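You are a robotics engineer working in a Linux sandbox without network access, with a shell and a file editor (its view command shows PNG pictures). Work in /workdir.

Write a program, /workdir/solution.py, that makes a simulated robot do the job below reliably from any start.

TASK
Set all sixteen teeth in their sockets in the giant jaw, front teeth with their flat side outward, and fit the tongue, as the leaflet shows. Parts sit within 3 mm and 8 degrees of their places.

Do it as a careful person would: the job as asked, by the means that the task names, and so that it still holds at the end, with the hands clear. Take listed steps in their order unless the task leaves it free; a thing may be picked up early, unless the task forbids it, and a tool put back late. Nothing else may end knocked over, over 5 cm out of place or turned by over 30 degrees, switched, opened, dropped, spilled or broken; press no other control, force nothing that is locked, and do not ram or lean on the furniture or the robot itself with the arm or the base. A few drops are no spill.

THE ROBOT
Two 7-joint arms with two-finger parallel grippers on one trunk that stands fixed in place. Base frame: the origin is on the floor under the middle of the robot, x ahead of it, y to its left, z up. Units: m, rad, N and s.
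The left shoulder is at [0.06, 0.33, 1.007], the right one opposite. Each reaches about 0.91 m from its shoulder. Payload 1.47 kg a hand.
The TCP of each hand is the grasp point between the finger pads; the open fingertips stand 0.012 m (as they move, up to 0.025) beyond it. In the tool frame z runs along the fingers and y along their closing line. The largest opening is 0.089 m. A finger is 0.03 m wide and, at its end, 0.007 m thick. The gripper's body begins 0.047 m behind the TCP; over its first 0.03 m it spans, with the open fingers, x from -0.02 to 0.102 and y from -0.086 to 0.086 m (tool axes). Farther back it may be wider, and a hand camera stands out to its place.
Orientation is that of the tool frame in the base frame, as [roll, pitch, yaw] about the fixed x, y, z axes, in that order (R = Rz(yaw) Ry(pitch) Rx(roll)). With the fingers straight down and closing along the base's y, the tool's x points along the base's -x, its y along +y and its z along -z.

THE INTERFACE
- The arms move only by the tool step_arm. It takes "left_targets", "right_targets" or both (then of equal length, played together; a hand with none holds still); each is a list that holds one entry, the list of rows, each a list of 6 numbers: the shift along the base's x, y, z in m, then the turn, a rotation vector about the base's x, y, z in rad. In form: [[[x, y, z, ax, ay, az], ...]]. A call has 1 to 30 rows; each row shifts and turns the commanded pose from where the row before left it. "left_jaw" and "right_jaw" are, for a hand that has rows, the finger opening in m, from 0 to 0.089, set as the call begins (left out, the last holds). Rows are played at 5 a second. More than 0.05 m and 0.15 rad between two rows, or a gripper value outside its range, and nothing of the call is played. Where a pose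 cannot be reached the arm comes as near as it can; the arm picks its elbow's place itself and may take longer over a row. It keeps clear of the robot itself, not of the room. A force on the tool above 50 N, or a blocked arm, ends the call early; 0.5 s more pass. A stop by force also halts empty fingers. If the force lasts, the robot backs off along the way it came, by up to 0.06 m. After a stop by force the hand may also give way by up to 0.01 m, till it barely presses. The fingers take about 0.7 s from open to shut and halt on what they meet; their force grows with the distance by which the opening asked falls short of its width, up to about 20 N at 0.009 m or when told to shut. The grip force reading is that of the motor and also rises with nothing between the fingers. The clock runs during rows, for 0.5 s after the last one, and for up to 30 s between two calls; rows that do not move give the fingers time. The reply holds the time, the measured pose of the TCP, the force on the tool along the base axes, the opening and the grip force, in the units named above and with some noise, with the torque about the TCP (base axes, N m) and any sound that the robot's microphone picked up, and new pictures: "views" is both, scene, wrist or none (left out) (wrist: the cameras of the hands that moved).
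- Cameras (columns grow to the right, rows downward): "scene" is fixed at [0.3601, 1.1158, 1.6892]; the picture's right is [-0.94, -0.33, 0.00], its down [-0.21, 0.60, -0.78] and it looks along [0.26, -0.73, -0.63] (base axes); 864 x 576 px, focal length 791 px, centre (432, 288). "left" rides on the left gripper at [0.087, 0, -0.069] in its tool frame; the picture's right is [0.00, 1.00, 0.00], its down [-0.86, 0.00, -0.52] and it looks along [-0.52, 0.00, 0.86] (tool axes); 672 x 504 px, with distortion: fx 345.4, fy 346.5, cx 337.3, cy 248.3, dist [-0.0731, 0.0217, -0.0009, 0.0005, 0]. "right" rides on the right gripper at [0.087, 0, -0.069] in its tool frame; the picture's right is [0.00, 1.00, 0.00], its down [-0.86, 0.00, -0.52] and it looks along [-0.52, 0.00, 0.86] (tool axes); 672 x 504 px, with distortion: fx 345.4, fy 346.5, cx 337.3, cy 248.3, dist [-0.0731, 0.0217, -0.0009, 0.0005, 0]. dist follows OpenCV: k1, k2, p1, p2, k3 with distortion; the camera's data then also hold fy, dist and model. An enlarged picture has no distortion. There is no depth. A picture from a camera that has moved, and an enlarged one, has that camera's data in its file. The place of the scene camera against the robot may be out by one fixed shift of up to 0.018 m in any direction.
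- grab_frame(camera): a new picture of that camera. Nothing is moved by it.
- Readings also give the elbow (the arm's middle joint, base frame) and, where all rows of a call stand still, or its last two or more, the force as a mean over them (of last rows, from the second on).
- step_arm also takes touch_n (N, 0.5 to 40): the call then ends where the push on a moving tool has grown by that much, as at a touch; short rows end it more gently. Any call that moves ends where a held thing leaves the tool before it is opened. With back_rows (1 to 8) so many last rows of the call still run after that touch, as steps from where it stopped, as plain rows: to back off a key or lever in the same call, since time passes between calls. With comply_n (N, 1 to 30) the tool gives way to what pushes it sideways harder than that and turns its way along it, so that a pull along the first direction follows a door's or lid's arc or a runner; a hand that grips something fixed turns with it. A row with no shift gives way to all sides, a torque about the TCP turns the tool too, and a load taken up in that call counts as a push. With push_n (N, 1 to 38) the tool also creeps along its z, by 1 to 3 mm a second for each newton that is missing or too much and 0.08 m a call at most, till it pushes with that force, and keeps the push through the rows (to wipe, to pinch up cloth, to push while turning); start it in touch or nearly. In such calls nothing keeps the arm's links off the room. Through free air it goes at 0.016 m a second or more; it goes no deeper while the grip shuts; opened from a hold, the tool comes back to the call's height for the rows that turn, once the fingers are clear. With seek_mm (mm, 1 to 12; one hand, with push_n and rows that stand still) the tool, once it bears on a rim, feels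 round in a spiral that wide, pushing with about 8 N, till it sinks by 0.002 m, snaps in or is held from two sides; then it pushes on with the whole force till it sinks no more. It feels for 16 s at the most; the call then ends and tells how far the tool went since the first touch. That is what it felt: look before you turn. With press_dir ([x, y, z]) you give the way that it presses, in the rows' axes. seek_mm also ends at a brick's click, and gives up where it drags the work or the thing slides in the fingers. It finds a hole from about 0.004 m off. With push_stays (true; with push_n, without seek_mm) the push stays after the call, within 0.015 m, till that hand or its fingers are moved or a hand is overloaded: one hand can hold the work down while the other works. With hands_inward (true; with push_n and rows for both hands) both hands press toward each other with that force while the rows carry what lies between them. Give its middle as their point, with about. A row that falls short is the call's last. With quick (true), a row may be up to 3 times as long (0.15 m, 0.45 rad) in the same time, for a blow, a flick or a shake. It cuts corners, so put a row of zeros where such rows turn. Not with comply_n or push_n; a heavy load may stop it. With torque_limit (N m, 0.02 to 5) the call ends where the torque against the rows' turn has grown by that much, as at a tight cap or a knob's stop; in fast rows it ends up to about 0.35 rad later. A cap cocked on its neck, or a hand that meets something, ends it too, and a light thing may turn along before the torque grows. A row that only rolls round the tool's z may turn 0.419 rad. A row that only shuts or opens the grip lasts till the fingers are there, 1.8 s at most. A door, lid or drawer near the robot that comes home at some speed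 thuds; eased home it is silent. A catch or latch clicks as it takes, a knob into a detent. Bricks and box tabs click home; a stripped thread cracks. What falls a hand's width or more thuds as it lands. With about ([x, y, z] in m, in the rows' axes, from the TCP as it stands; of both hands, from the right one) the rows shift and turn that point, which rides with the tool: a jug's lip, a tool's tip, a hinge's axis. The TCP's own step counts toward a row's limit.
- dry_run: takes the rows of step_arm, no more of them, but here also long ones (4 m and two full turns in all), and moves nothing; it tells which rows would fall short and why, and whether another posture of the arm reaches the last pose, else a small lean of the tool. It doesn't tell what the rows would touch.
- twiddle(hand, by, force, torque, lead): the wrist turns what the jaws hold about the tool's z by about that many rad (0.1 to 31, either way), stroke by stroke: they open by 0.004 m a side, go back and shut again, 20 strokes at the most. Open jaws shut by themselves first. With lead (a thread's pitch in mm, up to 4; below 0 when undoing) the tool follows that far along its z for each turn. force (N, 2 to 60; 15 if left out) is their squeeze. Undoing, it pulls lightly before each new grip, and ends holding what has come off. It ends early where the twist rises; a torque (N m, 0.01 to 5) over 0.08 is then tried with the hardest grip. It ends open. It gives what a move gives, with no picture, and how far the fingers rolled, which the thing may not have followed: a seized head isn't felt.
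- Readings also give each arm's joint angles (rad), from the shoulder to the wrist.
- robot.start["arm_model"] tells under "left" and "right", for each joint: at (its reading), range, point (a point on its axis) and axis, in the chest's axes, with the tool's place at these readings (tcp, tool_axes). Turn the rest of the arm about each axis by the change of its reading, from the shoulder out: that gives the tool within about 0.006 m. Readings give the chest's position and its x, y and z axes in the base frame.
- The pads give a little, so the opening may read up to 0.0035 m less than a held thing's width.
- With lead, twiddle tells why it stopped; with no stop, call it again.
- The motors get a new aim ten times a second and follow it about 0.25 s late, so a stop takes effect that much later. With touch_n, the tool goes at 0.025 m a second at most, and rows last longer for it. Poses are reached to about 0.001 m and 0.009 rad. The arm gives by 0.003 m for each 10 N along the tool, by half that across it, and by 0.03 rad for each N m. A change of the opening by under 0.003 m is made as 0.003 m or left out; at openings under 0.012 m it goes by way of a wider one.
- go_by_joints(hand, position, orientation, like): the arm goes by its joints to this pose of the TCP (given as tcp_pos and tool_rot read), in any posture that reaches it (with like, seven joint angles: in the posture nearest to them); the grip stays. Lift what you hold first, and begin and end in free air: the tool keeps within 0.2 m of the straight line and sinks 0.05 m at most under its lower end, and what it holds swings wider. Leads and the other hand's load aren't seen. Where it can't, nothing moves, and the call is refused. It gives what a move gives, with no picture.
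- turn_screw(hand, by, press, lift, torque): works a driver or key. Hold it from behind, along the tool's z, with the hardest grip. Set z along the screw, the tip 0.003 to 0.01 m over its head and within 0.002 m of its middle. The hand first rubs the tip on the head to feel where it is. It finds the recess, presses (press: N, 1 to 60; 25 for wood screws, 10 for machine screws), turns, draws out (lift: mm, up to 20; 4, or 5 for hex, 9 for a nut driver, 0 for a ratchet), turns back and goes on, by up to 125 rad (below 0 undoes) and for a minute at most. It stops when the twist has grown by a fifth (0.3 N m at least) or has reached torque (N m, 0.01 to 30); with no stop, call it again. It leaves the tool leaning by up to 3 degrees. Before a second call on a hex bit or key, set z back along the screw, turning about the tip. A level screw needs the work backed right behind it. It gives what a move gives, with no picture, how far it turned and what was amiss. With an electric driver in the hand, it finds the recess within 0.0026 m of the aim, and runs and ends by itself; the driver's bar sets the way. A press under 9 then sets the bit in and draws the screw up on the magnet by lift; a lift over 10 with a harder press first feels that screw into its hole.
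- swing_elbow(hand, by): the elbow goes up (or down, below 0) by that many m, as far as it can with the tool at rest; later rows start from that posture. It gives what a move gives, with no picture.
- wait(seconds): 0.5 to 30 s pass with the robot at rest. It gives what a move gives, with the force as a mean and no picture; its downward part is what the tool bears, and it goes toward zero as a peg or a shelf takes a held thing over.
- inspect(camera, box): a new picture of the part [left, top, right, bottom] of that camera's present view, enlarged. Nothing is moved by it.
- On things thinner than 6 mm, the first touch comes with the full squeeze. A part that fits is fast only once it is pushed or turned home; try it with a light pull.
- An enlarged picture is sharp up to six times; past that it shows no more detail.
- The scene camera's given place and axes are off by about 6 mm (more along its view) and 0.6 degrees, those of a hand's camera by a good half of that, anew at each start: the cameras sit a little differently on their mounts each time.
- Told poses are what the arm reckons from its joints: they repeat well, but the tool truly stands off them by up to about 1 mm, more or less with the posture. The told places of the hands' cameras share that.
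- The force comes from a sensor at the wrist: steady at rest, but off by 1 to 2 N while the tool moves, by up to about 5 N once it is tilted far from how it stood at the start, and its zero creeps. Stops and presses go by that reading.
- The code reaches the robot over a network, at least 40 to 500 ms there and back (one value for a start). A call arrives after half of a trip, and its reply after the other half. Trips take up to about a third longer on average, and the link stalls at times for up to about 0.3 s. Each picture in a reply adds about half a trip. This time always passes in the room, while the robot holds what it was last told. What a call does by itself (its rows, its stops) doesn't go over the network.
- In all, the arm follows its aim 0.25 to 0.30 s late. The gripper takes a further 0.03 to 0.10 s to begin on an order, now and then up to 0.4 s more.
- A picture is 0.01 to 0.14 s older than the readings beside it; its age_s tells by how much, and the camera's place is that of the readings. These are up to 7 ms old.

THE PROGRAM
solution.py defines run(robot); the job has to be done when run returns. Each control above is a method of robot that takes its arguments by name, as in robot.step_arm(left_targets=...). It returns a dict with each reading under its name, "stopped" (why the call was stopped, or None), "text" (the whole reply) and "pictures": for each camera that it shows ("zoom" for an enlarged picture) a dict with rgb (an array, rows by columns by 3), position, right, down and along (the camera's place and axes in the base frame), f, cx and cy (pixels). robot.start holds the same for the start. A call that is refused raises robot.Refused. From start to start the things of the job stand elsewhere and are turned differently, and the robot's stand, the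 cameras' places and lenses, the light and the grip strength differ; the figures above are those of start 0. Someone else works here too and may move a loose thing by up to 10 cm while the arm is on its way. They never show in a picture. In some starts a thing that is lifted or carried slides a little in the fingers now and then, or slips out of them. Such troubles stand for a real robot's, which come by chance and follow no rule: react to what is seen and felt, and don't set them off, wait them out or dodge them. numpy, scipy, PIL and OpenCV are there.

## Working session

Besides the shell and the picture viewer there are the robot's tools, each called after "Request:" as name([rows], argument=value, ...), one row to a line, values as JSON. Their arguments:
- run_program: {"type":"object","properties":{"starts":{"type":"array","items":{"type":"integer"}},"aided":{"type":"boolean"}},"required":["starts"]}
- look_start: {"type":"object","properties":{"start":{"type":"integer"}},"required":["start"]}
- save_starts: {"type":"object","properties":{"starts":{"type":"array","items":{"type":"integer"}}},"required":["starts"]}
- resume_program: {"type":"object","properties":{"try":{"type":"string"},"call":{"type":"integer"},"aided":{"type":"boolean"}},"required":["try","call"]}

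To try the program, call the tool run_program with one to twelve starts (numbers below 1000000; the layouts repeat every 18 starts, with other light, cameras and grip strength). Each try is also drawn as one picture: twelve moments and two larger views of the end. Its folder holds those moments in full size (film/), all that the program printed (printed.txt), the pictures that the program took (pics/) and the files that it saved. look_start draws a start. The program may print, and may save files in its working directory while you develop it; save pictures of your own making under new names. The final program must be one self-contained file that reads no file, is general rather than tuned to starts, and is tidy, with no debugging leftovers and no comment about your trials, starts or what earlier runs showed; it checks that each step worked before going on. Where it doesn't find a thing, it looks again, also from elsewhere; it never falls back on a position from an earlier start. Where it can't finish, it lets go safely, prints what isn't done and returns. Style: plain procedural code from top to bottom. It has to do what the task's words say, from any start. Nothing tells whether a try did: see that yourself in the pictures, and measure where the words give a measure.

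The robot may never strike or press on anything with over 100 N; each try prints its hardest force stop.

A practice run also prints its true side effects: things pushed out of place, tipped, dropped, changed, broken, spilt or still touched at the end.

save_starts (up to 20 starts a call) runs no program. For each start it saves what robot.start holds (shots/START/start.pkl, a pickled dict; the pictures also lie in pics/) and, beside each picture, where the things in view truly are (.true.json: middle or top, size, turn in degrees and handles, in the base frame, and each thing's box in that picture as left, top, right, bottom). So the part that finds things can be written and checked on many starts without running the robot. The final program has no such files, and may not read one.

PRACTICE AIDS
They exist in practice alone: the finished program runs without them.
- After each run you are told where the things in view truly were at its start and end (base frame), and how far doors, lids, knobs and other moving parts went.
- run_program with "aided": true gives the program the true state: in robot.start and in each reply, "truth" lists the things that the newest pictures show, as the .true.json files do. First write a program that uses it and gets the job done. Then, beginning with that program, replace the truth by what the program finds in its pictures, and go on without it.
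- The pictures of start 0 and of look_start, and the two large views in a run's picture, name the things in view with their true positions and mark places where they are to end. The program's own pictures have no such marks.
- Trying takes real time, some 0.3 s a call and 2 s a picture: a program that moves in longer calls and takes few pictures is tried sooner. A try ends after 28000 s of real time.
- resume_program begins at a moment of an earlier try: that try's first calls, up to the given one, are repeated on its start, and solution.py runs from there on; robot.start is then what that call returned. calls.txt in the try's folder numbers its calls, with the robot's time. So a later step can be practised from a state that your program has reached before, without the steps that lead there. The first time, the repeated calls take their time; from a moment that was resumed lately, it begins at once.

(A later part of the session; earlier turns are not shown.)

```bash
cd /workdir; cat dev/p2.py
```

```text
# ---------------------------------------------------------------- moving and looking

NARROW = 0.015    # opening at which the fingers hide little
LINKS = (0.2977, 0.3512)    # upper arm and forearm
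HOVER = 0.04      # how far above its goal the hand stops to look


def ask(job, control, **arguments):
    job.now = {**job.now, **getattr(job.robot, control)(**arguments)}
    return job.now


def tool_of(job, hand):
    return frame(Rotation.from_euler('xyz', job.now[hand + '_tool_rot']).as_rotvec(), job.now[hand + '_tcp_pos'])


def opening(job, hand):
    return job.now[hand + '_gripper_width']


def coordinates(hand, T, twist=0):
    """A tool pose as position, lean and swing; of the swing's values, the nearest to this twist of the wrist."""
    heading = bearing(hand, T[:3, 3] - 0.2 * T[:3, 2]) + twist
    swing = heading + wrapped(swing_of(T) - heading)
    return np.r_[T[:3, 3], turn_of(T @ FINGERS_DOWN @ frame([0, 0, -swing]))[:2], swing]


def rows_through(job, hand, poses, step):
    twist = job.now[hand + '_joint angles'][6] * (1 if hand == 'left' else -1)
    corners = [coordinates(hand, tool_of(job, hand), twist)] + [coordinates(hand, T) for T in poses]
    rows = []
    for a, b in zip(corners, corners[1:]):
        count = max(norm((b - a)[:3]) / step, (norm((b - a)[3:5]) + abs(b - a)[5]) / 0.13)
        way = np.linspace(a, b, int(count) + 2)
        turns = frame(way[:, 3:] * [1, 1, 0]) @ frame(way[:, 3:] * [0, 0, 1])
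        rows += np.c_[np.diff(way[:, :3], axis=0), turn_of(turns[1:] @ inv(turns[:-1]))].tolist()
        rows += [[0.0] * 6] * int(count > 0.5 and b is not corners[-1])
    return rows


def move(job, ways, jaw=None, step=0.04, rest=1, **options):
    """Moves each hand through its list of poses. True if all have arrived."""
    rows = {hand: rows_through(job, hand, poses, step) for hand, poses in ways.items()}
    count = max(map(len, rows.values())) + rest
    options.update({hand + '_jaw': float(jaw) for hand in ways if jaw is not None})
    for first in range(0, count, 30):
        targets = {hand + '_targets': [(rows[hand] + [[0.0] * 6] * count)[:count][first:first + 30]] for hand in ways}
        if ask(job, 'step_arm', **targets, **options)['stopped']:
            DBG('stopped', job.now['stopped'])
            return False
    DBG_move(job, ways)
    return all(close(tool_of(job, hand), poses[-1], 3, 2.5) for hand, poses in ways.items())


def set_fingers(job, hand, width):
    ask(job, 'step_arm', **{hand + '_targets': [[[0.0] * 6] * 4], hand + '_jaw': float(width)})


def eye_pose(job, hand, eye, pitch):
    """The tool pose that puts the camera here, pulled in toward the shoulder as far as the arm's reach needs."""
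    T = frame([0, 0, bearing(hand, eye)]) @ FINGERS_DOWN @ frame([0, pitch * DEG, 0])
    T[:3, 3] = eye - T[:3, :3] @ job.cameras[hand]['T'][:3, 3]
    while stretch(hand, T) > 0.63:
        T[:2, 3] += 0.01 * (SHOULDER[hand] - T[:3, 3])[:2]
    return T


def posture(hand, T):
    """Joint angles that come near this tool pose with the elbow on top."""
    arm, side = wrist_of(hand, T) - SHOULDER[hand], -1 if hand == 'left' else 1
    reach, heading, slope = min(norm(arm), 0.648), np.arctan2(arm[1], arm[0]), np.arccos(arm[2] / norm(arm))
    upper, fore = (np.arccos((a * a + reach ** 2 - b * b) / (2 * a * reach)) for a, b in (LINKS, LINKS[::-1]))
    upper, fore = slope - upper - 0.177, slope + fore + 0.223
    tool = np.arctan2(T[:2, 2] @ [np.cos(heading), np.sin(heading)], T[2, 2]) % (2 * np.pi)
    return [side * heading, upper, 0, fore - upper, 0, tool - fore, -side * wrapped(swing_of(T) - heading)]


def fly(job, hand, goal, height=CRUISE + 0.01):
    """Goes up, and then by the joints to this height above the goal; that keeps the arm from winding itself up."""
    if tool_of(job, hand)[2, 3] < height - 0.005:
        move(job, {hand: [above(tool_of(job, hand), height)]}, rest=0)
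    T = above(goal, height)
    try:
        ask(job, 'go_by_joints', hand=hand, position=T[:3, 3].tolist(), like=[float(q) for q in posture(hand, T)],
            orientation=Rotation.from_matrix(T[:3, :3]).as_euler('xyz').tolist())
        DBG_fly(job, hand, T, posture(hand, T))
    except job.robot.Refused as why:
        DBG('REFUSED', why)
        move(job, {hand: [T]})


def park(job, hand):
    eye = np.array([0.45, SHOULDER[hand][1] * 1.6, 1.13])
    goal = eye_pose(job, hand, eye, 31)
    if not close(tool_of(job, hand), goal, 30, 30):
        fly(job, hand, goal)


def travel(job, hand, goal, jaw):
    """Parks the other hand, then brings this empty one to the goal from above."""
    park(job, HANDS[1 - HANDS.index(hand)])
    fly(job, hand, goal)
    return move(job, {hand: [goal]}, jaw)


def bring(job, hand, goal):
    """Carries a part to the goal, low and straight if the arm can."""
    if move(job, {hand: [above(tool_of(job, hand)), above(goal), goal]}) or not holds(job, hand):
        return holds(job, hand)
    fly(job, hand, goal, CRUISE + 0.03)
    return move(job, {hand: [goal]}) and holds(job, hand)


def photo(job, hand, point=None, size=0.07):
    """A view from the hand's camera; with a point, an enlarged one that shows about this size round it."""
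    camera = job.cameras[hand]
    if point is None:
        picture = ask(job, 'grab_frame', camera=hand)['pictures'][hand]
    else:
        lens, full = dict(camera, T=tool_of(job, hand) @ camera['T']), np.array(camera['hidden'].shape[::-1])
        half = full * np.clip(size * lens['f'] / norm(point - lens['T'][:3, 3]) / full[1], 1 / 6, 1) / 2
        centre = np.clip(project(lens, point), half, full - half)
        area = np.r_[centre - half, centre + half].round().astype(int).tolist()
        picture = ask(job, 'inspect', camera=hand, box=area)['pictures']['zoom']
    return make_view(picture, hand, tool_of(job, hand), opening(job, hand), job.mounts[hand], job.gains[hand])


def sweep(job):
    """Views of the whole table, from other places each time."""
    views, shift = [], (0, 0.06, -0.06, 0.03, -0.03)[job.sweeps % 5]
    job.sweeps += 1
    ys = np.linspace(-0.5, 0.1, 5) + shift
    for x, pitch, y in [(0.6, 43, y) for y in ys] + [(0.82, 31, y) for y in ys[::-1]]:
        eyes = {'right': np.array([x - abs(shift) / 2, y, 1.07]), 'left': np.array([x - abs(shift) / 2, y + 0.55, 1.07])}
        goals = {hand: [eye_pose(job, hand, eye, pitch)] for hand, eye in eyes.items()}
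        for hand in [] if views else HANDS[::-1]:
            fly(job, hand, goals[hand][0])
        move(job, goals, NARROW)
        views += [photo(job, hand) for hand in HANDS]
    return views


def look_around(job, point, size, turn=0):
    """Enlarged views of a point from three sides."""
    hand = min(HANDS, key=lambda h: norm(point - SHOULDER[h]))
    heading, views = bearing(hand, point), []
    eyes = carry(frame([0, 0, heading + turn], [*point[:2], 1.015]), [(-.05, .14, 0), (-.14, 0, 0), (-.05, -.14, 0)])
    eyes[:, 0] = np.minimum(eyes[:, 0], 0.83)
    for eye in min(eyes, eyes[::-1], key=lambda e: norm(e[0] - tool_of(job, hand)[:3, 3])):
        goal = eye_pose(job, hand, eye, 38)
        move(job, {hand: [goal]}) if views else travel(job, hand, goal, NARROW)
        views.append(photo(job, hand, point, size))
    return views


def circle_jaw(job, hand, jaw):
    """Enlarged views of the jaw, with the camera turned a different way for each."""
    views, target = [], jaw[:3, 3] + [0, 0, 0.044]
    side, camera = 80 if hand == 'left' else -80, job.cameras[hand]['T']
    for distance, turn, least in ((0.24, side, 0), (0.2, 0, 31), (0.24, -side, 0), (0.3, 0, 60)):
        for lean in range(least, 70, 3):
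            T = frame([0, 0, bearing(hand, target)]) @ frame([0, -lean * DEG, 0]) @ frame([0, 0, turn * DEG]) @ FINGERS_DOWN
            T[:3, 3] = target - T[:3, :3] @ (camera[:3, 3] + distance * camera[:3, 2])
            if stretch(hand, T) < 0.63:
                travel(job, hand, T, NARROW)
                views.append(photo(job, hand, target, 0.22))
                break
    return views


# ---------------------------------------------------------------- knowing where things are

def seated(job):
    return [p for p in job.parts if p['socket'] is not None]


def filled(job):
    return {p['socket'] for p in seated(job)}


def missing(job, name):
    return [i for i, s in enumerate(SOCKETS) if s['kind'] == name and i not in filled(job)]


def forget(job, part):
    job.parts = [p for p in job.parts if p is not part]


def set_jaw(job, jaw):
    job.jaw = jaw
    for part in seated(job):
        part['T'] = jaw @ SOCKETS[part['socket']]['T']


def note_if_seated(job, part):
    """Books the part into the empty socket in which it stands, if it does."""
    kind = KINDS[part['kind']]
    middle = frame(at=kind['middle'])
    for i in missing(job, part['kind']):
        seat = job.jaw @ SOCKETS[i]['T']
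        if any(close(part['T'] @ middle, seat @ frame([0, 0, end * np.pi]) @ middle, 2.5, 12) for end in range(kind['ends'])):
            part.update(socket=i, T=seat)


def others(job, part):
    return [p for p in job.parts if p is not part]


def look_closely(job, part):
    """Finds out anew what and where a loose part is. Returns the views, or None if it is not there."""
    names, size = (['tongue'], 0.13) if part['kind'] == 'tongue' else (TEETH, 0.085)
    views = []
    for turn in (0, 0.7):
        views += without(look_around(job, middle_of(part), size, turn), seated(job))
        found = identify(views, middle_of(part), names, job.surface, [part])
        DBG_part('look', found, part)
        if found and found['score'] > 0.7:
            break
    if not found or found['score'] < 0.5 or any(overlap(found, p) for p in others(job, part)):
        forget(job, part)
        return None
    part.update(found)
    note_if_seated(job, part)
    return views


def first_look(job, views):
    """Sets the colours and the mounts of the cameras by the table and the jaw. Returns the jaw's pose or None."""
    job.gains = {hand: white_balance([v for v in views if v['hand'] == hand]) for hand in HANDS}
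    for v in views:
        v['gain'] = job.gains[v['hand']]
    jaw = find_jaw(views, set())
    if jaw is None:
        return None
    jaw, mounts, worst = calibrate(circle_jaw(job, 'left', jaw) + circle_jaw(job, 'right', jaw), jaw, set())
    DBG('calibrated %.2f' % worst)
    if worst < 0.35:
        return None
    job.mounts = mounts
    for v in views:
        mounted(v, mounts[v['hand']])
    return jaw


def survey(job):
    """Looks over the whole table and finds everything anew. False if the jaw is not to be found."""
    for _ in range(4):
        views = sweep(job)
        jaw = first_look(job, views) if job.jaw is None else find_jaw(views, filled(job))
        if jaw is not None:
            break
    else:
        return False
    set_jaw(job, jaw)
    job.trays = find_trays(views)
    job.clutter, job.table = find_clutter(views, jaw, job.trays)
    job.surface = surface_map(fixed_solids(jaw, job.trays), job.clutter)
    job.parts = seated(job) + find_parts(without(views, seated(job)), job.surface, job.table, seated(job))
    job.stale = False
    DBG_survey(job)
    for part in [p for p in job.parts if p['socket'] is None and (p['score'] < 0.66 or tilt_of(p['T']) > 20 * DEG)]:
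        look_closely(job, part)
    return True


def sits_home(job, views, part):
    """Whether the views show a seated part at the bottom of its socket."""
    kind, seat = KINDS[part['kind']], part['T']
    views = without(views, others(job, part))
    T, found = fit(views, seat, part_shapes(part['kind'], False), (3, 2, 1.5), (1.5, 1.5, 4, .5, .5, 4))
    shift = carry(inv(seat) @ T, [kind['middle']])[0] - kind['middle']
    DBG('sits', part['socket'], shift * 1e3, turn_of(inv(seat) @ T) / DEG, '%.2f' % agreement(found), len(found))
    return agreement(found) > 0.4 and norm(shift) < 2.2 * MM


def check_jaw(job):
    """Looks at the jaw from all sides and strikes off what does not sit as it should."""
    views = sum((circle_jaw(job, hand, job.jaw) for hand in HANDS), [])
    jaw, found = fit(without(views, job.parts), job.jaw, jaw_shapes(filled(job)), (4, 2, 1.5), ON_TABLE)
    DBG('check jaw %.2f' % agreement(found, MM))
    if agreement(found, MM) < 0.35:
        job.stale = True
        return
    set_jaw(job, jaw)
    for part in [p for p in seated(job) if not sits_home(job, views, p)]:
        part['socket'] = None
        look_closely(job, part)


# ---------------------------------------------------------------- picking and placing

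def backed_off(tool, distance):
    """The tool pose drawn back as nearly straight up as the pads allow."""
    way = Z - tool[:3, 1] * tool[2, 1]
    return frame(at=way / norm(way) * distance) @ tool


def fail(job, hand, tool):
    job.failures.append((hand, tool))
    DBG('FAIL at', tool[:3, 3])


def pick(job, part, views, hand, grip, width):
    """Takes hold of the part and lifts it. False if that did not work."""
    if not travel(job, hand, backed_off(part['T'] @ grip, HOVER), width + 2 * SLACK):
        fail(job, hand, part['T'] @ grip)
        return False
    latest = without([photo(job, hand, middle_of(part), 0.13 if part['kind'] == 'tongue' else 0.07)], seated(job))
    seen = refine(latest, part['kind'], part['T'], (2, 2, 2, 1.5, 1.5, 1.5))
    DBG_part('pre', seen, part)
    if seen['shows'] < 0.4 or norm(middle_of(seen) - middle_of(part)) > 0.004:
        fail(job, hand, part['T'] @ grip)
        return False
    part['T'] = refine(views + latest * 2, part['kind'], part['T'], (1, 1, 2, 2, 2, 1), (2, 1.5))['T']
    goal = part['T'] @ grip
    arrived = move(job, {hand: [backed_off(goal, HOVER), goal]}, step=0.004, rest=0, touch_n=3)
    if arrived or close(tool_of(job, hand), goal, 2.5, 3):
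        set_fingers(job, hand, 0)
        DBG('gripped %.1f of %.1f' % (opening(job, hand) / MM, width / MM), job.now[hand + '_wrist_force'])
        if -0.0035 < opening(job, hand) - width < 0.003:
            part['grip'] = inv(part['T']) @ tool_of(job, hand)
            if move(job, {hand: [raised(tool_of(job, hand), 0.03)]}, step=0.01, rest=0) or not holds(job, hand):
                return True
        set_fingers(job, hand, width + 2 * SLACK)
    fail(job, hand, goal)
    move(job, {hand: [backed_off(tool_of(job, hand), HOVER)]}, step=0.02, rest=0)
    return False


def holds(job, hand):
    return opening(job, hand) > 0.004


def see_grip(job, hand, part):
    """Measures how the part sits in the fingers now."""
    kind, tool = KINDS[part['kind']], tool_of(job, hand)
    inside = inv(part['grip'])
    view = photo(job, hand, carry(tool @ inside, [kind['middle'] * 0.8])[0], 0.12 if part['kind'] == 'tongue' else 0.07)
    view['hidden'][:int(view['centre'][1] + 0.67 * view['f'])] = 0
    shapes = [(carry(inside, body), likeness, count) for body, _, count in part_shapes(part['kind'], True)]
    T, found = fit([view], tool, shapes, (2, 1.5, 1), (.7, .5, 1, .4, .7, .4), carry(inside, [kind['middle']])[0])
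    best = agreement(found), T
    DBG_grip(job, hand, part, best)
    part['grip'] = inv(best[1] @ inside) @ tool
    part['T'] = tool @ inv(part['grip'])


def see_seat(job, hand, part, stop):
    """Measures anew where the jaw or the tray of this stop is. False if it has been moved away."""
    if stop['on'] == 'table':
        return True
    shapes = jaw_shapes(filled(job)) if stop['on'] == 'jaw' else tray_shapes(stop['on']) + [
        (rim_of(hole), darkness, 14) for hole in HOLES if hole['on'] == stop['on'] and is_free(job, seat_of(job, hole), part)]
    T, found = fit(without([photo(job, hand)], job.parts), anchor(job, stop), shapes, (4, 3, 2, 1.5), (.01, .01, 2, 4, 4, .01))
    DBG('seat', stop['on'], (T @ stop['T'] - seat_of(job, stop))[:3, 3] * 1e3, '%.2f' % agreement(found, MM), len(found))
    if agreement(found, MM) < 0.35:
        return False
    if stop['on'] == 'jaw':
        set_jaw(job, T)
    else:
        job.trays[stop['on']] = T
    return True


def goal_of(job, part, stop):
    return raised(seat_of(job, stop), stop['lift']) @ part['grip']


def replan(job, hand, part):
    """The best stop for the part as it is held now, or None."""
    job.ceilings = ceilings(job, part)
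    start = np.array([[0 if h == hand else np.inf] for h in HANDS])
    best = plan(job, part, dict(T=part['grip'][None], width=np.array([opening(job, hand)])), start, 40)
    return best and best[2]


def place(job, hand, part, stop):
    """Takes the held part to its stop and lets go. Returns the stop that it was left at, or None."""
    for _ in range(5):
        if stop is None or not holds(job, hand):
            break
        planned, goal = part['grip'], goal_of(job, part, stop)
        if not bring(job, hand, raised(goal, 0.06)):
            fail(job, hand, goal)
        elif not see_seat(job, hand, part, stop):
            job.stale = True
            job.trays.pop(stop['on'], None)
        else:
            see_grip(job, hand, part)
            if close(planned, part['grip'], 2.5, 5):
                goal = goal_of(job, part, stop)
                move(job, {hand: [raised(goal, 0.034)]}, step=0.015, rest=0)
                move(job, {hand: [goal]}, step=0.004, rest=0, touch_n=3)
                short = (tool_of(job, hand) - goal)[2, 3]
                DBG('lowered, short %.1f' % (short / MM), job.now[hand + '_wrist_force'])
                if holds(job, hand) and short < max(0.004, stop.get('depth', 0) - stop['lift'] - 0.012):
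                    let_go(job, hand)
                    return stop
                fail(job, hand, goal)
                move(job, {hand: [raised(goal, HOVER)]}, step=0.01, rest=0)
        stop = replan(job, hand, part) if holds(job, hand) else None
    if holds(job, hand):
        set_down(job, hand)
    return None


def let_go(job, hand):
    set_fingers(job, hand, min(opening(job, hand) + 2 * SLACK + MM, 0.089))
    move(job, {hand: [backed_off(tool_of(job, hand), HOVER)]}, step=0.015)


def set_down(job, hand):
    """Leaves what the hand holds on an open spot of the table, whichever way up."""
    DBG('SET DOWN')
    points, merit = open_spots(job)
    spot = points.reshape(-1, 2)[(merit - np.maximum(norm(points - SHOULDER[hand][:2], axis=-1) - 0.68, 0)).argmax()]
    goal = frame([0, 0, bearing(hand, spot)], [*spot, TABLE + 0.02]) @ FINGERS_DOWN @ frame([0, 25 * DEG, 0])
    bring(job, hand, above(goal))
    move(job, {hand: [goal]}, step=0.004, rest=0, touch_n=2)
    let_go(job, hand)


def shift_part(job, part):
    """Brings a loose part one move nearer to its socket."""
    name = part['kind']
    views = look_closely(job, part)
    if views is None:
        job.stale = True
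        return
    if part['kind'] != name or part['socket'] is not None:
        return
    job.ceilings, grips = ceilings(job, part), GRIPS[name]
    best = plan(job, part, grips, grip_costs(job, grips, part['T']) + grips['cost'])
    if best is None:
        part['tries'] = part.get('tries', 0) + 1
        return
    hand, k, stop = best
    DBG_plan(job, part, hand, k, stop)
    if not pick(job, part, views, hand, grips['T'][k], grips['width'][k]):
        return
    stop = place(job, hand, part, stop)
    if stop is None:
        DBG('LOST')
        forget(job, part)
        job.stale = True
        return
    part.update(T=seat_of(job, stop), socket=stop.get('socket'))
    if part['socket'] is not None and not sits_home(job, [photo(job, hand, middle_of(part), 0.13 if name == 'tongue' else 0.07)], part):
        part['socket'] = None
        if look_closely(job, part) is None:
            job.stale = True


def fit_all(job, name):
    """Fills the sockets of one kind."""
    searches = 0
    for _ in range(6 + 3 * len(missing(job, name))):
        if not missing(job, name) or job.stale and (job.sweeps > 20 or not survey(job)):
            return
        loose = [p for p in job.parts if p['kind'] == name and p['socket'] is None]
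        if loose:
            part = min(loose, key=lambda p: (p.get('tries', 0), tilt_of(p['T']) > 20 * DEG, p['T'][0, 3]))
            if part.get('tries', 0) > 1:
                return
            shift_part(job, part)
        elif searches == 2:
            return
        else:
            job.stale, searches = True, searches + 1


def run(robot):
    job = SimpleNamespace(robot=robot, now=dict(robot.start), cameras={}, jaw=None, parts=[], failures=[], sweeps=0,
                          stale=True, mounts={hand: np.eye(4) for hand in HANDS},
                          gains={hand: np.ones(3, np.float32) for hand in HANDS})
    DBG_job(job)
    for hand in HANDS:
        view = make_view(robot.start['pictures'][hand], hand, tool_of(job, hand), 0.089, np.eye(4), job.gains[hand])
        job.cameras[hand] = dict(view, T=inv(view['tool']) @ view['T'])
    for _ in range(2):
        for name in KINDS:
            fit_all(job, name)
        if job.jaw is None:
            break
        check_jaw(job)
        if len(seated(job)) == len(SOCKETS) and not job.stale:
            break
    for hand in HANDS:
        park(job, hand)
    left = [f'{len(missing(job, name))} x {name}' for name in KINDS if missing(job, name)]
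    print('Not fitted: ' + ', '.join(left) if left else 'All sixteen teeth and the tongue are in place.')
```

```bash
cd /workdir; sed -n 255,590p dev/p1.py
```

```text
def project(view, points):
    q = (points - view['T'][:3, 3]) @ view['T'][:3, :3]
    return q[..., :2] / np.maximum(q[..., 2:], 0.01) * view['f'] + view['centre']


def sample(image, uv, outside=0, mode=cv2.INTER_NEAREST):
    uv = uv.astype(np.float32)
    return cv2.remap(image, uv[..., 0], uv[..., 1], mode, borderValue=outside)


def classes(view):
    if 'classes' not in view:
        view['classes'] = colour_classes(view['rgb'] * view['gain'])
    return np.where(view['hidden'], np.uint8(UNSEEN), view['classes'])


def edges(view, body, feature, reach, count=32):
    """Looks for the outline of a convex body within reach of where it is expected.

    One row per visible outline point: the point, the normal of the plane through the camera and the edge found,
    the point's distance from that plane, and 1 if there was an edge at all.
    """
    uv, eye, axes = project(view, body), view['T'][:3, 3], view['T'][:3, :3]
    if (uv.max(0) < 0).any() or (uv.min(0) > view['hidden'].shape[::-1]).any():
        return np.zeros((0, 8))
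    a = cv2.convexHull(uv.astype(np.float32), returnPoints=False)[:, 0]
    b = np.r_[a[1:], a[0]]
    side = uv[b] - uv[a]
    length = np.hypot(*side.T) + 1e-9
    run = np.cumsum(length)
    along = (np.arange(count) + 0.5) / count * run[-1]
    k = np.searchsorted(run, along)
    points = body[b[k]] + (body[a[k]] - body[b[k]]) * ((run[k] - along) / length[k])[:, None]
    pixel, out = project(view, points), side[k, ::-1] * [1, -1] / length[k, None]
    span = max(reach * view['f'] / max((points[0] - eye) @ axes[:, 2], 0.03), 1.5)
    offset = np.arange(-12, 13) * (span + 1) / 12
    lag = max(1, int(round(11 / (span + 1))))
    probes = pixel[:, None] + out[:, None] * offset[:, None]
    seen = sample(view['hidden'], probes, 1).max(1) == 0
    profile = feature(sample(view['rgb'], probes, 0, cv2.INTER_LINEAR) * view['gain'])
    drop, offset = profile[:, :-2 * lag] - profile[:, 2 * lag:], offset[lag:-lag]
    best = (drop * np.exp(-0.5 * (offset / span) ** 2)).argmax(1)[:, None]
    step = np.take_along_axis(drop, best, 1)
    weight = np.maximum(drop - step / 2, 0) * (abs(np.arange(len(offset)) - best) <= lag + 1) + 1e-9
    edge = pixel + out * (weight @ offset / weight.sum(1))[:, None]
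    normal = np.c_[out, -((edge - view['centre']) * out).sum(1) / view['f']] @ axes.T
    normal /= norm(normal, axis=1)[:, None] + 1e-12
    return np.c_[points, normal, ((eye - points) * normal).sum(1), step > 0.12][seen]


def outlines(views, T, shapes, reach):
    return np.vstack([np.zeros((0, 8))] + [edges(v, carry(T, body), feature, reach, count)
                                           for v in views for body, feature, count in shapes])


def motion_rows(found, pivot):
    """How a small turn about the pivot and a small shift close each gap."""
    return np.c_[np.cross(found[:, :3] - pivot, found[:, 3:6]), found[:, 3:6]]


def robust_step(rows, gaps, valid, scale, spread, pull):
    """Least squares that disregards stray edges; the answer keeps near `pull` within about `spread`."""
    step = np.zeros(len(spread))
    for wide in (3, 1.5, 1):
        weight = valid / (1 + ((gaps - rows @ step) / (wide * scale)) ** 2) ** 2 / (0.4 * MM) ** 2
        step = np.linalg.solve(rows.T * weight @ rows + np.diag(spread ** -2.), rows.T @ (weight * gaps)
                               + pull / spread ** 2)
    return step


def agreement(found, slack=0.6 * MM):
    """Share of the visible outline that lies on an edge."""
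    return (found[:, 7] / (1 + (found[:, 6] / slack) ** 2)).sum() / max(len(found), 12)


def fit(views, T, shapes, reaches, spread, pivot=(0, 0, 0)):
    """Moves a thing onto its edges. `spread` is how far it may turn and shift, in its own axes."""
    spread, total = np.array(spread) * np.repeat([DEG, MM], 3), np.zeros(6)
    for reach in np.array(reaches) * MM:
        found = outlines(views, T, shapes, reach)
        rows = (motion_rows(found, carry(T, [pivot])[0]).reshape(-1, 3) @ T[:3, :3]).reshape(-1, 6)
        step = robust_step(rows, found[:, 6], found[:, 7], reach / 3, spread, -total)
        total += step
        T = T @ frame(step[:3], step[3:] + pivot) @ frame(at=-np.array(pivot))
    return T, outlines(views, T, shapes, 1.5 * MM)


# ---------------------------------------------------------------- the table, the jaw and the trays

CELL = 0.004
ON_TABLE = (.01, .01, 20, 50, 50, .01)
LOW_CLUTTER = 0.08
MAP_X, MAP_Y = np.arange(0.40, 1.16, CELL), np.arange(-0.70, 0.90, CELL)


def on_plane(view, image, z, outside, cell=CELL):
    """The image as it falls on the level plane z, on the map's grid (rows along x)."""
    corner = np.array([MAP_X[0], MAP_Y[0], z]) - view['T'][:3, 3]
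    lens = np.array([[view['f'], 0, view['centre'][0]], [0, view['f'], view['centre'][1]], [0, 0, 1]])
    to_pixel = lens @ view['T'][:3, :3].T @ np.c_[[0, cell, 0], [cell, 0, 0], corner]
    size = round(len(MAP_Y) * CELL / cell), round(len(MAP_X) * CELL / cell)
    return cv2.warpPerspective(image, to_pixel, size, flags=cv2.INTER_NEAREST | cv2.WARP_INVERSE_MAP,
                               borderValue=outside)


def colour_share(views, z, colour, covers=()):
    """For each cell of the map, the share of views that see this colour there, not counting what covers it."""
    seen = np.array([on_plane(v, classes(v), z, UNSEEN) for v in views])
    counted = ~np.isin(seen, (UNSEEN,) + covers)
    return ((seen == colour).sum(0) / np.maximum(counted.sum(0), 2)).astype(np.float32)


def places(share, body, turns):
    """The few poses on the table at which the body's footprint best matches a patch of the map."""
    best, turned = np.zeros_like(share), np.zeros_like(share)
    for turn in turns:
        inside = np.zeros((91, 91), np.uint8)
        paint(inside, carry(frame([0, 0, turn]), body)[:, 1::-1] / CELL + 45)
        border = cv2.dilate(inside, np.ones((7, 7), np.uint8)) - inside
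        match = cv2.filter2D(share, -1, inside / inside.sum() - border / border.sum(), borderType=cv2.BORDER_CONSTANT)
        turned[match > best] = turn
        best = np.maximum(best, match)
    peaks = np.argwhere((best == ndimage.maximum_filter(best, 41)) & (best > 0.3))
    return [frame([0, 0, turned[i, j]], [MAP_X[i], MAP_Y[j], TABLE]) for i, j in peaks[:6]]


def find_on_table(views, share, body, shapes, turns):
    """Pose of a big flat thing, from a map of its colour, or None."""
    best, pose = 0.35, None
    for T in places(share, body, turns):
        T, _ = fit(views, T, shapes[:1], (12, 10, 6), ON_TABLE)
        T, found = fit(views, T, shapes, (4, 3, 2), ON_TABLE)
        if agreement(found, 2 * MM) > best:
            best, pose = agreement(found, 2 * MM), T
    return pose


def jaw_shapes(filled):
    shapes = [(JAW_BASE, whiteness, 100)]
    for i, s in enumerate(SOCKETS):
        if i not in filled:
            shapes.append((rim_of(s), darkness, 14))
    return shapes


def find_jaw(views, filled):
    gum = colour_share(views, TABLE + 0.025, RED)
    return find_on_table(views, gum, JAW_SOLIDS[1], jaw_shapes(filled), np.arange(-180, 180, 4) * DEG)


def calibrate(views, jaw, filled):
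    """Finds how each camera sits on its mount, together with the jaw's pose. Returns jaw, mounts, agreement."""
    spread = np.r_[np.tile([.4, .4, .4, 3, 3, 4], 2), .01, .01, 20, 50, 50, .15] * np.tile(np.repeat([DEG, MM], 3), 3)
    total, shapes = np.zeros(18), jaw_shapes(filled)
    for reach in np.array([8, 6, 4, 3, 2, 1.5, 1.5]) * MM:
        rows, found = [], []
        for v in views:
            k = 6 * (v['hand'] == 'right')
            found.append(outlines([mounted(v, frame(total[k:k + 3], total[k + 3:k + 6]))], jaw,
                                  shapes[:1] if reach > 5 * MM else shapes, reach))
            rows.append(np.zeros((len(found[-1]), 18)))
            rows[-1][:, k:k + 6] = -(motion_rows(found[-1], v['T'][:3, 3]).reshape(-1, 3) @ v['T'][:3, :3]).reshape(-1, 6)
            rows[-1][:, 12:] = motion_rows(found[-1], jaw[:3, 3])
        worst, found = min(map(agreement, found)), np.vstack(found)
        step = robust_step(np.vstack(rows), found[:, 6], found[:, 7] / 40, reach / 2, spread * np.r_[np.ones(17), 6], -total)
        total += step
        jaw = frame(step[12:15], jaw[:3, 3] + step[15:]) @ frame(at=-jaw[:3, 3]) @ jaw
    return jaw, {'left': frame(total[:3], total[3:6]), 'right': frame(total[6:9], total[9:12])}, worst


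def tray_shapes(colour):
    return [(body, coolness, 60) for body in TRAY_BODIES[colour]]


def find_trays(views):
    trays = {colour: find_on_table(views, colour_share(views, TABLE + 0.003, colour, (PALE, RED, OTHER)) ** 3,
                                   bodies[-1], tray_shapes(colour), np.arange(-88, 90, 4) * DEG)
             for colour, bodies in TRAY_BODIES.items()}
    return {colour: T for colour, T in trays.items() if T is not None}


def fixed_solids(jaw, trays):
    solids = [carry(jaw, s) for s in JAW_SOLIDS]
    for colour, T in trays.items():
        solids += [carry(T, s) for s in TRAY_BODIES[colour] + [TONGUE_HOLDER] * (colour == BLUE)]
    return solids


def find_clutter(views, jaw, trays):
    """Height map of all that is neither table nor kit: the space through which no camera saw either."""
    floors = []
    for v in views:
        seen = classes(v)
        floor = np.where(seen == WOOD, 0, 255).astype(np.uint8)
        for colour, T, body in [(RED, jaw, np.vstack(JAW_SOLIDS))] + [(c, T, TRAY_BODIES[c][0]) for c, T in trays.items()]:
            within = np.zeros_like(floor)
            paint(within, project(v, carry(T, body)))
            floor[(seen == colour) & ((within > 0) | (colour == BLUE))] = int(body[:, 2].max() / MM)
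        floors.append(cv2.dilate(floor, np.ones((3, 3), np.uint8)))
    height = np.full((len(MAP_X), len(MAP_Y)), 0.4, np.float32)
    for level in range(180, -1, -6):
        free = np.any([on_plane(v, f, TABLE + level * MM, 255) <= level for v, f in zip(views, floors)], 0)
        height[free] = level * MM
    table = np.zeros(height.shape, np.uint8)
    paint(table, np.argwhere(ndimage.binary_opening(height == 0, iterations=3))[:, ::-1])
    kit = np.zeros_like(table)
    for solid in fixed_solids(jaw, trays):
        paint(kit, (solid[:, 1::-1] - [MAP_Y[0], MAP_X[0]]) / CELL)
    height[(cv2.dilate(kit, np.ones((3, 3), np.uint8)) > 0) | (table == 0)] = 0
    things, count = ndimage.label(ndimage.binary_opening(height > 0, np.ones((11, 11))))
    pale, clutter = colour_share(views, TABLE, PALE), np.zeros_like(height)
    for k in range(1, count + 1):
        is_leaflet = (pale[things == k] > 0.6).sum() * CELL ** 2 > 0.018
        footprint = ndimage.binary_dilation(things == k, iterations=3)
        clutter[footprint] = np.minimum(height, 1 if is_leaflet else LOW_CLUTTER)[footprint]
    return clutter, table > 0


def surface_map(solids, clutter):
    """Height above the table of the top of the fixed things, on the map's grid."""
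    height = np.zeros(clutter.shape, np.float32)
    for solid in sorted(solids, key=lambda s: s[:, 2].max()):
        top = solid[:, 2].max()
        paint(height, (solid[solid[:, 2] > top - 2 * MM, 1::-1] - [MAP_Y[0], MAP_X[0]]) / CELL, top - TABLE)
    return np.maximum(height, clutter)


def on_map(image, points):
    """The map's values under these points."""
    index = np.round((np.asarray(points)[..., :2] - [MAP_X[0], MAP_Y[0]]) / CELL).astype(int)
    return image[np.clip(index[..., 0], 0, len(MAP_X) - 1), np.clip(index[..., 1], 0, len(MAP_Y) - 1)]


# ---------------------------------------------------------------- the teeth and the tongue

def all_turns():
    """Orientations about 15 degrees apart, the upright ones among them."""
    angles = [(round_about, tilt, spin - round_about)
              for tilt in np.linspace(0, np.pi, 13)
              for round_about in np.linspace(0, 2 * np.pi, max(1, round(24 * np.sin(tilt))), endpoint=False)
              for spin in np.arange(24) * 15 * DEG]
    return Rotation.from_euler('ZYZ', angles).as_matrix().astype(np.float32)


def extent_table(kind):
    """How far the crown reaches from its middle, by latitude and longitude in steps of 3 degrees."""
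    tilt, turn = grid(np.arange(61), np.arange(-60, 61)).T * 3 * DEG
    ways = np.c_[np.sin(tilt) * np.cos(turn), np.sin(tilt) * np.sin(turn), np.cos(tilt)]
    return (ways @ (kind['crown'] - kind['middle']).T).max(1).reshape(61, 121).astype(np.float32)


TURNS = all_turns()
EXTENTS = {name: extent_table(kind) for name, kind in KINDS.items()}


def middle_of(part):
    return carry(part['T'], [KINDS[part['kind']]['middle']])[0]


def bodies_of(part):
    return [carry(part['T'], KINDS[part['kind']][piece]) for piece in ('crown', 'root')]


def patches(view, colour, size):
    """Rates each pixel: 255 on a patch of the colour no larger than a part, 128 on larger ones, 1 elsewhere."""
    seen = classes(view)
    mask = cv2.morphologyEx((seen == colour).astype(np.uint8), cv2.MORPH_OPEN, np.ones((3, 3), np.uint8))
    rating = 1 + 127 * mask
    for contour in cv2.findContours(mask, cv2.RETR_EXTERNAL, cv2.CHAIN_APPROX_SIMPLE)[0]:
        if max(cv2.minAreaRect(contour)[1]) < size * view['f'] / max(view['T'][2, 3] - TABLE - 0.05, 0.1):
            paint(rating, contour[:, 0], 255)
    return np.where(seen == UNSEEN, np.uint8(0), rating)


def blob_middles(views, colour, surface, table, size):
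    """Points above the fixed things that lie on such a patch from nearly every side, the surest first."""
    levels = np.arange(0.005, 0.075, CELL)
    share = np.zeros((len(levels),) + surface.shape, np.float32)
    ratings = [patches(v, colour, size) for v in views]
    for k, z in enumerate(levels):
        rated = np.array([on_plane(v, r, TABLE + z, 0) for v, r in zip(views, ratings)])
        share[k] = (rated.sum(0) / 255 / np.maximum((rated > 0).sum(0), 3)) ** 3 * (z > surface + 0.003) * table
    share = ndimage.gaussian_filter(share, size / 16 / CELL, mode='constant')
    peaks = np.argwhere((share == ndimage.maximum_filter(share, (7, 5, 5))) & (share > 0.13))
    peaks = peaks[np.argsort(-share[tuple(peaks.T)])]
    return np.c_[MAP_X[peaks[:, 1]], MAP_Y[peaks[:, 2]], TABLE + levels[peaks[:, 0]]]


def blob_edges(view, middle, colour, feature, radius):
    """Edges of the patch of colour round a point, without any model of its shape."""
    angle = np.arange(32) * np.pi / 16
    ways = np.c_[np.cos(angle), np.sin(angle)] @ view['T'][:3, :2].T
    spokes = middle + ways[:, None] * np.linspace(0, radius, 60)[:, None]
    seen = sample(classes(view), project(view, spokes), UNSEEN)
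    begin = (seen == colour).argmax(1)
    end = ((seen != colour) & (np.arange(60) > begin[:, None])).argmax(1)
    clear = (begin < 35) & (end > begin + 3) & (seen[np.arange(32), end] != UNSEEN)
    return edges(view, spokes[clear, end[clear]], feature, 1.5 * MM, 20) if clear.sum() >= 10 else np.zeros((0, 8))


def guesses(name, found, middle, count):
    """The poses, well apart, in which this kind of crown best touches the planes found; with their misfits."""
    found = found[found[:, 7] > 0][::max(1, len(found) // 90)]
    normal = found[:, 3:6].astype(np.float32)
    reach = (((found[:, :3] - middle) * normal).sum(1) + found[:, 6]).astype(np.float32)
    x, y, z = np.moveaxis(normal @ TURNS, -1, 0)
    index = np.stack([np.arctan2(y, x) / (3 * DEG) + 60, np.arccos(np.clip(z, -1, 1)) / (3 * DEG)], -1)
    gap = reach - sample(EXTENTS[name], index, 0, cv2.INTER_LINEAR)
    weight, pairs = np.ones_like(gap), (normal[:, :, None] * normal[:, None]).reshape(-1, 9)
    for scale in (3, 1.5, 1.5):
        shift = np.linalg.solve((weight @ pairs).reshape(-1, 3, 3) + 0.01 * np.eye(3),
                                ((weight * gap) @ normal)[..., None])[..., 0]
        weight = 1 / (1 + ((gap - shift @ normal.T) / (scale * MM)) ** 2)
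    misfit, chosen = 1 - weight.mean(1), []
    symmetric = [np.eye(3), np.diag([-1., -1, 1])][:KINDS[name]['ends']]
    for _ in range(count):
        k = misfit.argmin()
        T = frame(at=middle + shift[k] - TURNS[k] @ KINDS[name]['middle'])
        T[:3, :3] = Rotation.from_matrix(TURNS[k]).as_matrix()
        chosen.append((misfit[k], name, T))
        for twin in symmetric:
            misfit[(TURNS * (TURNS[k] @ twin)).sum((1, 2)) > 1 + 2 * np.cos(45 * DEG)] = 2
    return chosen


def tilt_of(T):
    return np.arccos(np.clip(T[..., 2, 2], -1, 1))


def part_shapes(name, with_root):
    kind = KINDS[name]
    return [(kind['crown'], kind['feature'], 32)] + [(kind['root'], likeness, 16)] * with_root


def refine(views, name, T, spread=(20, 20, 20, 10, 10, 10), reaches=(3, 2, 1.5, 1), with_root=False):
    """Fits one kind of part from a first guess. The score tells how well crown and root show there."""
```

```bash
cd /workdir; cat dev/dbg.py dev/build.py dev/sm.py dev/t7.py dev/rp.py dev/mont.py; df -h /workdir | tail -1; du -sh runs
```

```text
# ---- development harness
import pickle, time, os, sys
np.set_printoptions(suppress=True, linewidth=200, precision=1)
_J = [None]; _LOG = [None]; _N = [0]
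def DBG(*a):
    if _LOG[0] is None: _LOG[0] = open(os.environ.get('DBGLOG', 'log.txt'), 'w')
    print('%4d %5.0f' % (_N[0], _J[0].now['time'] if _J[0] else 0), *a, file=_LOG[0], flush=True)
def DBG_job(job): _J[0] = job
def _desc(p):
    T = p['T']; return f"{p['kind'][:3]} {(middle_of(p) * 1e3 - [0, 0, 740])} tilt {tilt_of(T) / DEG:.0f} yaw {np.arctan2(T[1, 1], T[0, 1]) / DEG:.0f} sc {p['score']:.2f}/{p['shows']:.2f}"
def _true(p):
    tr = [t for t in _J[0].now.get('truth') or [] if t['name'].endswith('tooth') or t['name'] == 'tongue']
    if not tr: return ''
    c = carry(p['T'], [[0, 0, KINDS[p['kind']]['crown'][:, 2].max() / 2]])[0]
    t = min(tr, key=lambda t: norm(c - t['centre']))
    return f"| true {t['name'][:3]} d {(t['centre'] - c) * 1e3} tilt {t['tilt']} yaw {(t['yaw'] + 90) % 360 - 180:.0f}"
def DBG_part(tag, p, old):
    DBG(tag, 'None' if p is None else _desc(p) + ' moved %.1f %.0f ' % (norm(middle_of(p) - middle_of(old)) * 1e3, apart(p['T'], old['T'])[1] / DEG) + _true(p))
def DBG_survey(job):
    DBG('SURVEY jaw', job.jaw[:3, 3] * 1e3, '%.1f' % (turn_of(job.jaw)[2] / DEG), 'trays', [(T[:2, 3] * 1e3, round(turn_of(T)[2] / DEG)) for T in job.trays.values()], 
        ' '.join('%s%.0f' % (p['kind'][0], 100 * p['score']) for p in job.parts if p['socket'] is None))
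def DBG_plan(job, part, hand, k, stop):
    g = GRIPS[part['kind']]['T'][k]; l = [(np.pi - tilt_of(X @ g)) / DEG for X in (part['T'], seat_of(job, stop))]
    DBG('PLAN', part['kind'], hand, 'pinch', k // 2688, 'across', (-11, -8, -4, 0, 4, 8, 11)[k // 4 % 7], 'deep', (3.5, 5.5, 8, 12)[k % 4], 'lean %.0f>%.0f' % tuple(l), stop['on'], stop.get('socket'), 'lift', stop['lift'] * 1e3)
def DBG_move(job, ways):
    for h, poses in ways.items():
        d, a = apart(tool_of(job, h), poses[-1])
        if d > 0.002 or a > 1.5 * DEG: DBG('SHORT', h, '%.1f mm %.1f deg' % (d * 1e3, a / DEG), poses[-1][:3, 3] * 1e3, 'lean %.0f' % (180 - tilt_of(poses[-1]) / DEG), 'stretch %.0f' % (stretch(h, poses[-1]) * 1e3), np.array(job.now[h + '_joint angles']))
def DBG_fly(job, h, T, like):
    d, a = apart(tool_of(job, h), T); q = np.array(job.now[h + '_joint angles'])
    if d > 0.003 or a > 2 * DEG or abs(q - like).max() > 0.9 or job.now['stopped']: DBG('FLY', h, '%.1f mm %.1f deg' % (d * 1e3, a / DEG), q, np.array(like), job.now['stopped'])
def DBG_grip(job, hand, part, best):
    D = inv(tool_of(job, hand)) @ best[1]; c = carry(inv(part['grip']), [KINDS[part['kind']]['middle']])
    DBG('grip', (carry(D, c) - c)[0] * 1e3, turn_of(D) / DEG, '%.2f' % best[0], _true(dict(part, T=best[1] @ inv(part['grip']))))
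class Logged:
    def __init__(self, robot):
        self.r = robot; self.start = robot.start; self.Refused = robot.Refused; self.f = open('calls.pkl', 'wb'); self.save('start', {}, robot.start)
    def save(self, name, args, reply):
        reply = dict(reply); reply['pictures'] = {k: dict(p, rgb=cv2.imencode('.png', np.asarray(p['rgb']))[1]) for k, p in (reply.get('pictures') or {}).items() if k != 'scene'}
        pickle.dump((name, args, reply), self.f); self.f.flush()
    def __getattr__(self, name):
        def f(**a):
            r = getattr(self.r, name)(**a); _N[0] += 1; self.save(name, a, r); return r
        return f
_run = run
def run(robot):
    t = time.process_time(); _run(Logged(robot)); DBG('END cpu %.0f' % (time.process_time() - t))
import sys,re
s=open('/workdir/dev/p1.py').read()+open('/workdir/dev/p2.py').read()
open('/workdir/dev/sol.py','w').write(s+open('/workdir/dev/dbg.py').read())
if sys.argv[1:]==['final']: s=''.join(l for l in s.splitlines(True) if not l.lstrip().startswith('DBG'))
else: s+=open('/workdir/dev/dbg.py').read()
open('/workdir/solution.py','w').write(s); compile(s,'s','exec')
import sys,re,glob,numpy as np
np.set_printoptions(suppress=True,linewidth=200,precision=2)
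vec=lambda l:[np.array(v.replace(',',' ').split(),float) for v in re.findall(r'\[([-\d\., ]+)\]',l)]
ST={}
def st(k,v): ST.setdefault(k,[]).append(v)
for d in sorted(sum((glob.glob(f'/workdir/runs/{a}*') for a in sys.argv[1:]),[])):
    print('==',d.split('/')[-1]); n=0
    for l in open(d+'/log.txt'):
        l=l.rstrip(); w=l.split(); show=False
        if len(w)<3 or not w[0].isdigit(): continue
        t=w[2]; v=vec(l)
        if t in('look','pre'):
            if 'None' in l: show=True
            else:
                sc,sh=map(float,re.search(r'sc (\S+)/(\S+)',l).groups()); mv,ma=map(float,re.search(r'moved (\S+) (\S+)',l).groups())
                st(t+'_'+('ton' if w[3]=='ton' else 'tooth'),sc if t=='look' else sh); show=sc<0.66 or mv>3 or (t=='pre' and sh<.7)
                m=re.search(r'true (\w+) .*tilt (\S+) yaw',l)
                if m and np.linalg.norm(v[-1])<15: show|=m[1]!=w[3] or np.linalg.norm(v[-1])>3.5 or abs(float(m[2])-float(re.search(r'tilt (\S+)',l)[1]))>4
        elif t=='grip':
            a=float(re.search(r'\] (\d\.\d\d)',l)[1]); st('grip',a); st('gripshift',np.linalg.norm(v[0])); m=re.search(r'tilt (\S+)',l)
            show=a<0.45 or np.linalg.norm(v[0])>1.5 or (m and np.linalg.norm(v[2])<15 and (np.linalg.norm(v[2])>3 or 4<float(m[1])<70))
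        elif t=='seat': a=float(w[-2]); st('seat',a); st('seatshift',np.linalg.norm(v[0])); show=a<0.55 or np.linalg.norm(v[0])>2.5
        elif t=='sits': a=float(w[-2]); st('sits'+('T' if w[3]=='16' else ''),a); st('sitsshift',np.linalg.norm(v[0])); show=a<0.5 or np.linalg.norm(v[0])>1.8
        elif t=='lowered,': st('short',float(w[4])); show=float(w[4])>3
        elif t=='gripped': st('dw',float(w[3])-float(w[5])); show=abs(float(w[3])-float(w[5]))>1.2
        elif t=='plan': show=False
        elif t=='PLAN': show=' jaw ' not in l or float(w[-1])>4 or max(map(int,re.search(r'lean (\d+)>(\d+)',l).groups()))>45
        elif t=='stopped': show='changed by as much' not in l
        elif t=='SHORT': show=float(w[4])>3 or float(w[6])>2
        elif t=='SURVEY': l=re.sub(r'trays.*\)\]','',l); show=True
        elif t=='calibrated': st('cal',float(w[3])); show=float(w[3])<.45
        elif t=='check': st('check',float(w[4])); show=float(w[4])<.5
        else: show=True
        if show:
            n+=1
            if n<=int(__import__('os').environ.get('N',22)): print(re.sub(r' +',' ',l)[:170])
print(' | '.join(f'{k} {np.min(v):.2f}/{np.median(v):.2f}/{np.max(v):.2f}' for k,v in ST.items()))
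from rp import *
from p1 import *
np.set_printoptions(suppress=True,linewidth=200,precision=0)
def tool(s,h): return frame(Rotation.from_euler('xyz',s[h+'_tool_rot']).as_rotvec(),s[h+'_tcp_pos'])
for run in sys.argv[1:]:
  C=calls(run); truth=None; held=None; line=''
  S={}
  for i,(n,a,r0) in enumerate(C):
    S.update(r0); r=dict(S,truth=r0.get('truth'))
    for h in HANDS:
        if n=='step_arm' and a.get(h+'_jaw')==0 and r[h+'_gripper_width']>0.005:
            T=tool(r,h); t=min([t for t in truth if 'jaw' not in t['name']],key=lambda t:norm(t['centre']-T[:3,3]))
            p0=carry(inv(T),[t['centre']])[0]; held=h; print(line); t0=r['time']
            line=f"{i} {t['name'][:3]} {h[0]} tilt{t['tilt']} down{-T[2,:3]*10}:"; k=0
    if held and r.get(held+'_gripper_width') is not None and (r[held+'_gripper_width']<0.004 or n=='step_arm' and a.get(held+'_jaw',0)>0):
        if r[held+'_gripper_width']<0.004: line+=f' DROP@{i} '+str(r['stopped'])
        held=None
    if r.get('truth') and r['pictures']: 
        truth=r['truth']
        if held and n=='inspect' and k<3:
            T=tool(r,held); t=min([t for t in truth if 'jaw' not in t['name']],key=lambda t:norm(t['centre']-T[:3,3])); k+=1
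            line+=f" {r['time']-t0:.0f}s {(carry(inv(T),[t['centre']])[0]-p0)*1e3} t{t['tilt']}"
  print(line)
import sys; sys.path.insert(0,'/workdir/dev')
import pickle,cv2,numpy as np
def calls(run,decode=False):
    out=[]
    with open(f'/workdir/runs/{run}/calls.pkl','rb') as f:
        while 1:
            try: out.append(pickle.load(f))
            except Exception: break
    return out
def pic(c):
    p=dict(list(c[2]['pictures'].values())[0]); p['rgb']=cv2.imdecode(p['rgb'],1); return p
import sys,cv2,numpy as np
def mont(ims,out,cols=3,w=560):
    g=[]
    for im in ims:
        if isinstance(im,str): im=cv2.imread(im)
        g.append(cv2.resize(im,(w,int(round(im.shape[0]*w/im.shape[1]))),interpolation=cv2.INTER_AREA if im.shape[1]>w else cv2.INTER_CUBIC))
    H=max(i.shape[0] for i in g)
    g=[np.pad(i,((0,H-i.shape[0]),(0,0),(0,0))) for i in g]
    while len(g)%cols: g.append(np.zeros_like(g[0]))
    cv2.imwrite(out,np.vstack([np.hstack(g[i:i+cols]) for i in range(0,len(g),cols)]))
if __name__=='__main__':
    mont(sys.argv[4:],sys.argv[1],int(sys.argv[2]),int(sys.argv[3]))
/dev/vda        252G  4.3G   77G   6% /
2.8G	runs
```

```bash
cd /workdir; sed -i 's/    if worst < 0.35:/    if worst < 0.25:/' dev/p2.py; sed -n 588,604p dev/p1.py; python dev/build.py; du -sh runs/* | tail -5
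```

```text
def refine(views, name, T, spread=(20, 20, 20, 10, 10, 10), reaches=(3, 2, 1.5, 1), with_root=False):
    """Fits one kind of part from a first guess. The score tells how well crown and root show there."""
    kind = KINDS[name]
    T, _ = fit(views, T, part_shapes(name, with_root), reaches, spread, kind['middle'])
    crown, root = (outlines(views, T, [shape], 1.5 * MM) for shape in part_shapes(name, True))
    root = root[carry(inv(T), root[:, :3])[:, 2] < 0.8 * kind['root'][:, 2].max()]
    return dict(kind=name, T=T, socket=None, shows=agreement(crown), score=agreement(crown) + 0.2 * agreement(root, MM))


def tilted(part, tilt):
    """The part's pose, tipped about the middle of its crown to this tilt."""
    T, middle = part['T'], middle_of(part)
    axis = np.cross([0, 0, 1], T[:3, 2])
    return frame(axis / (norm(axis) + 1e-9) * (tilt - tilt_of(T)), middle) @ frame(at=-middle) @ T


575M	runs/012_start7
148M	runs/013_start2
131M	runs/013_start5
124M	runs/013_start6
160M	runs/013_start8
```

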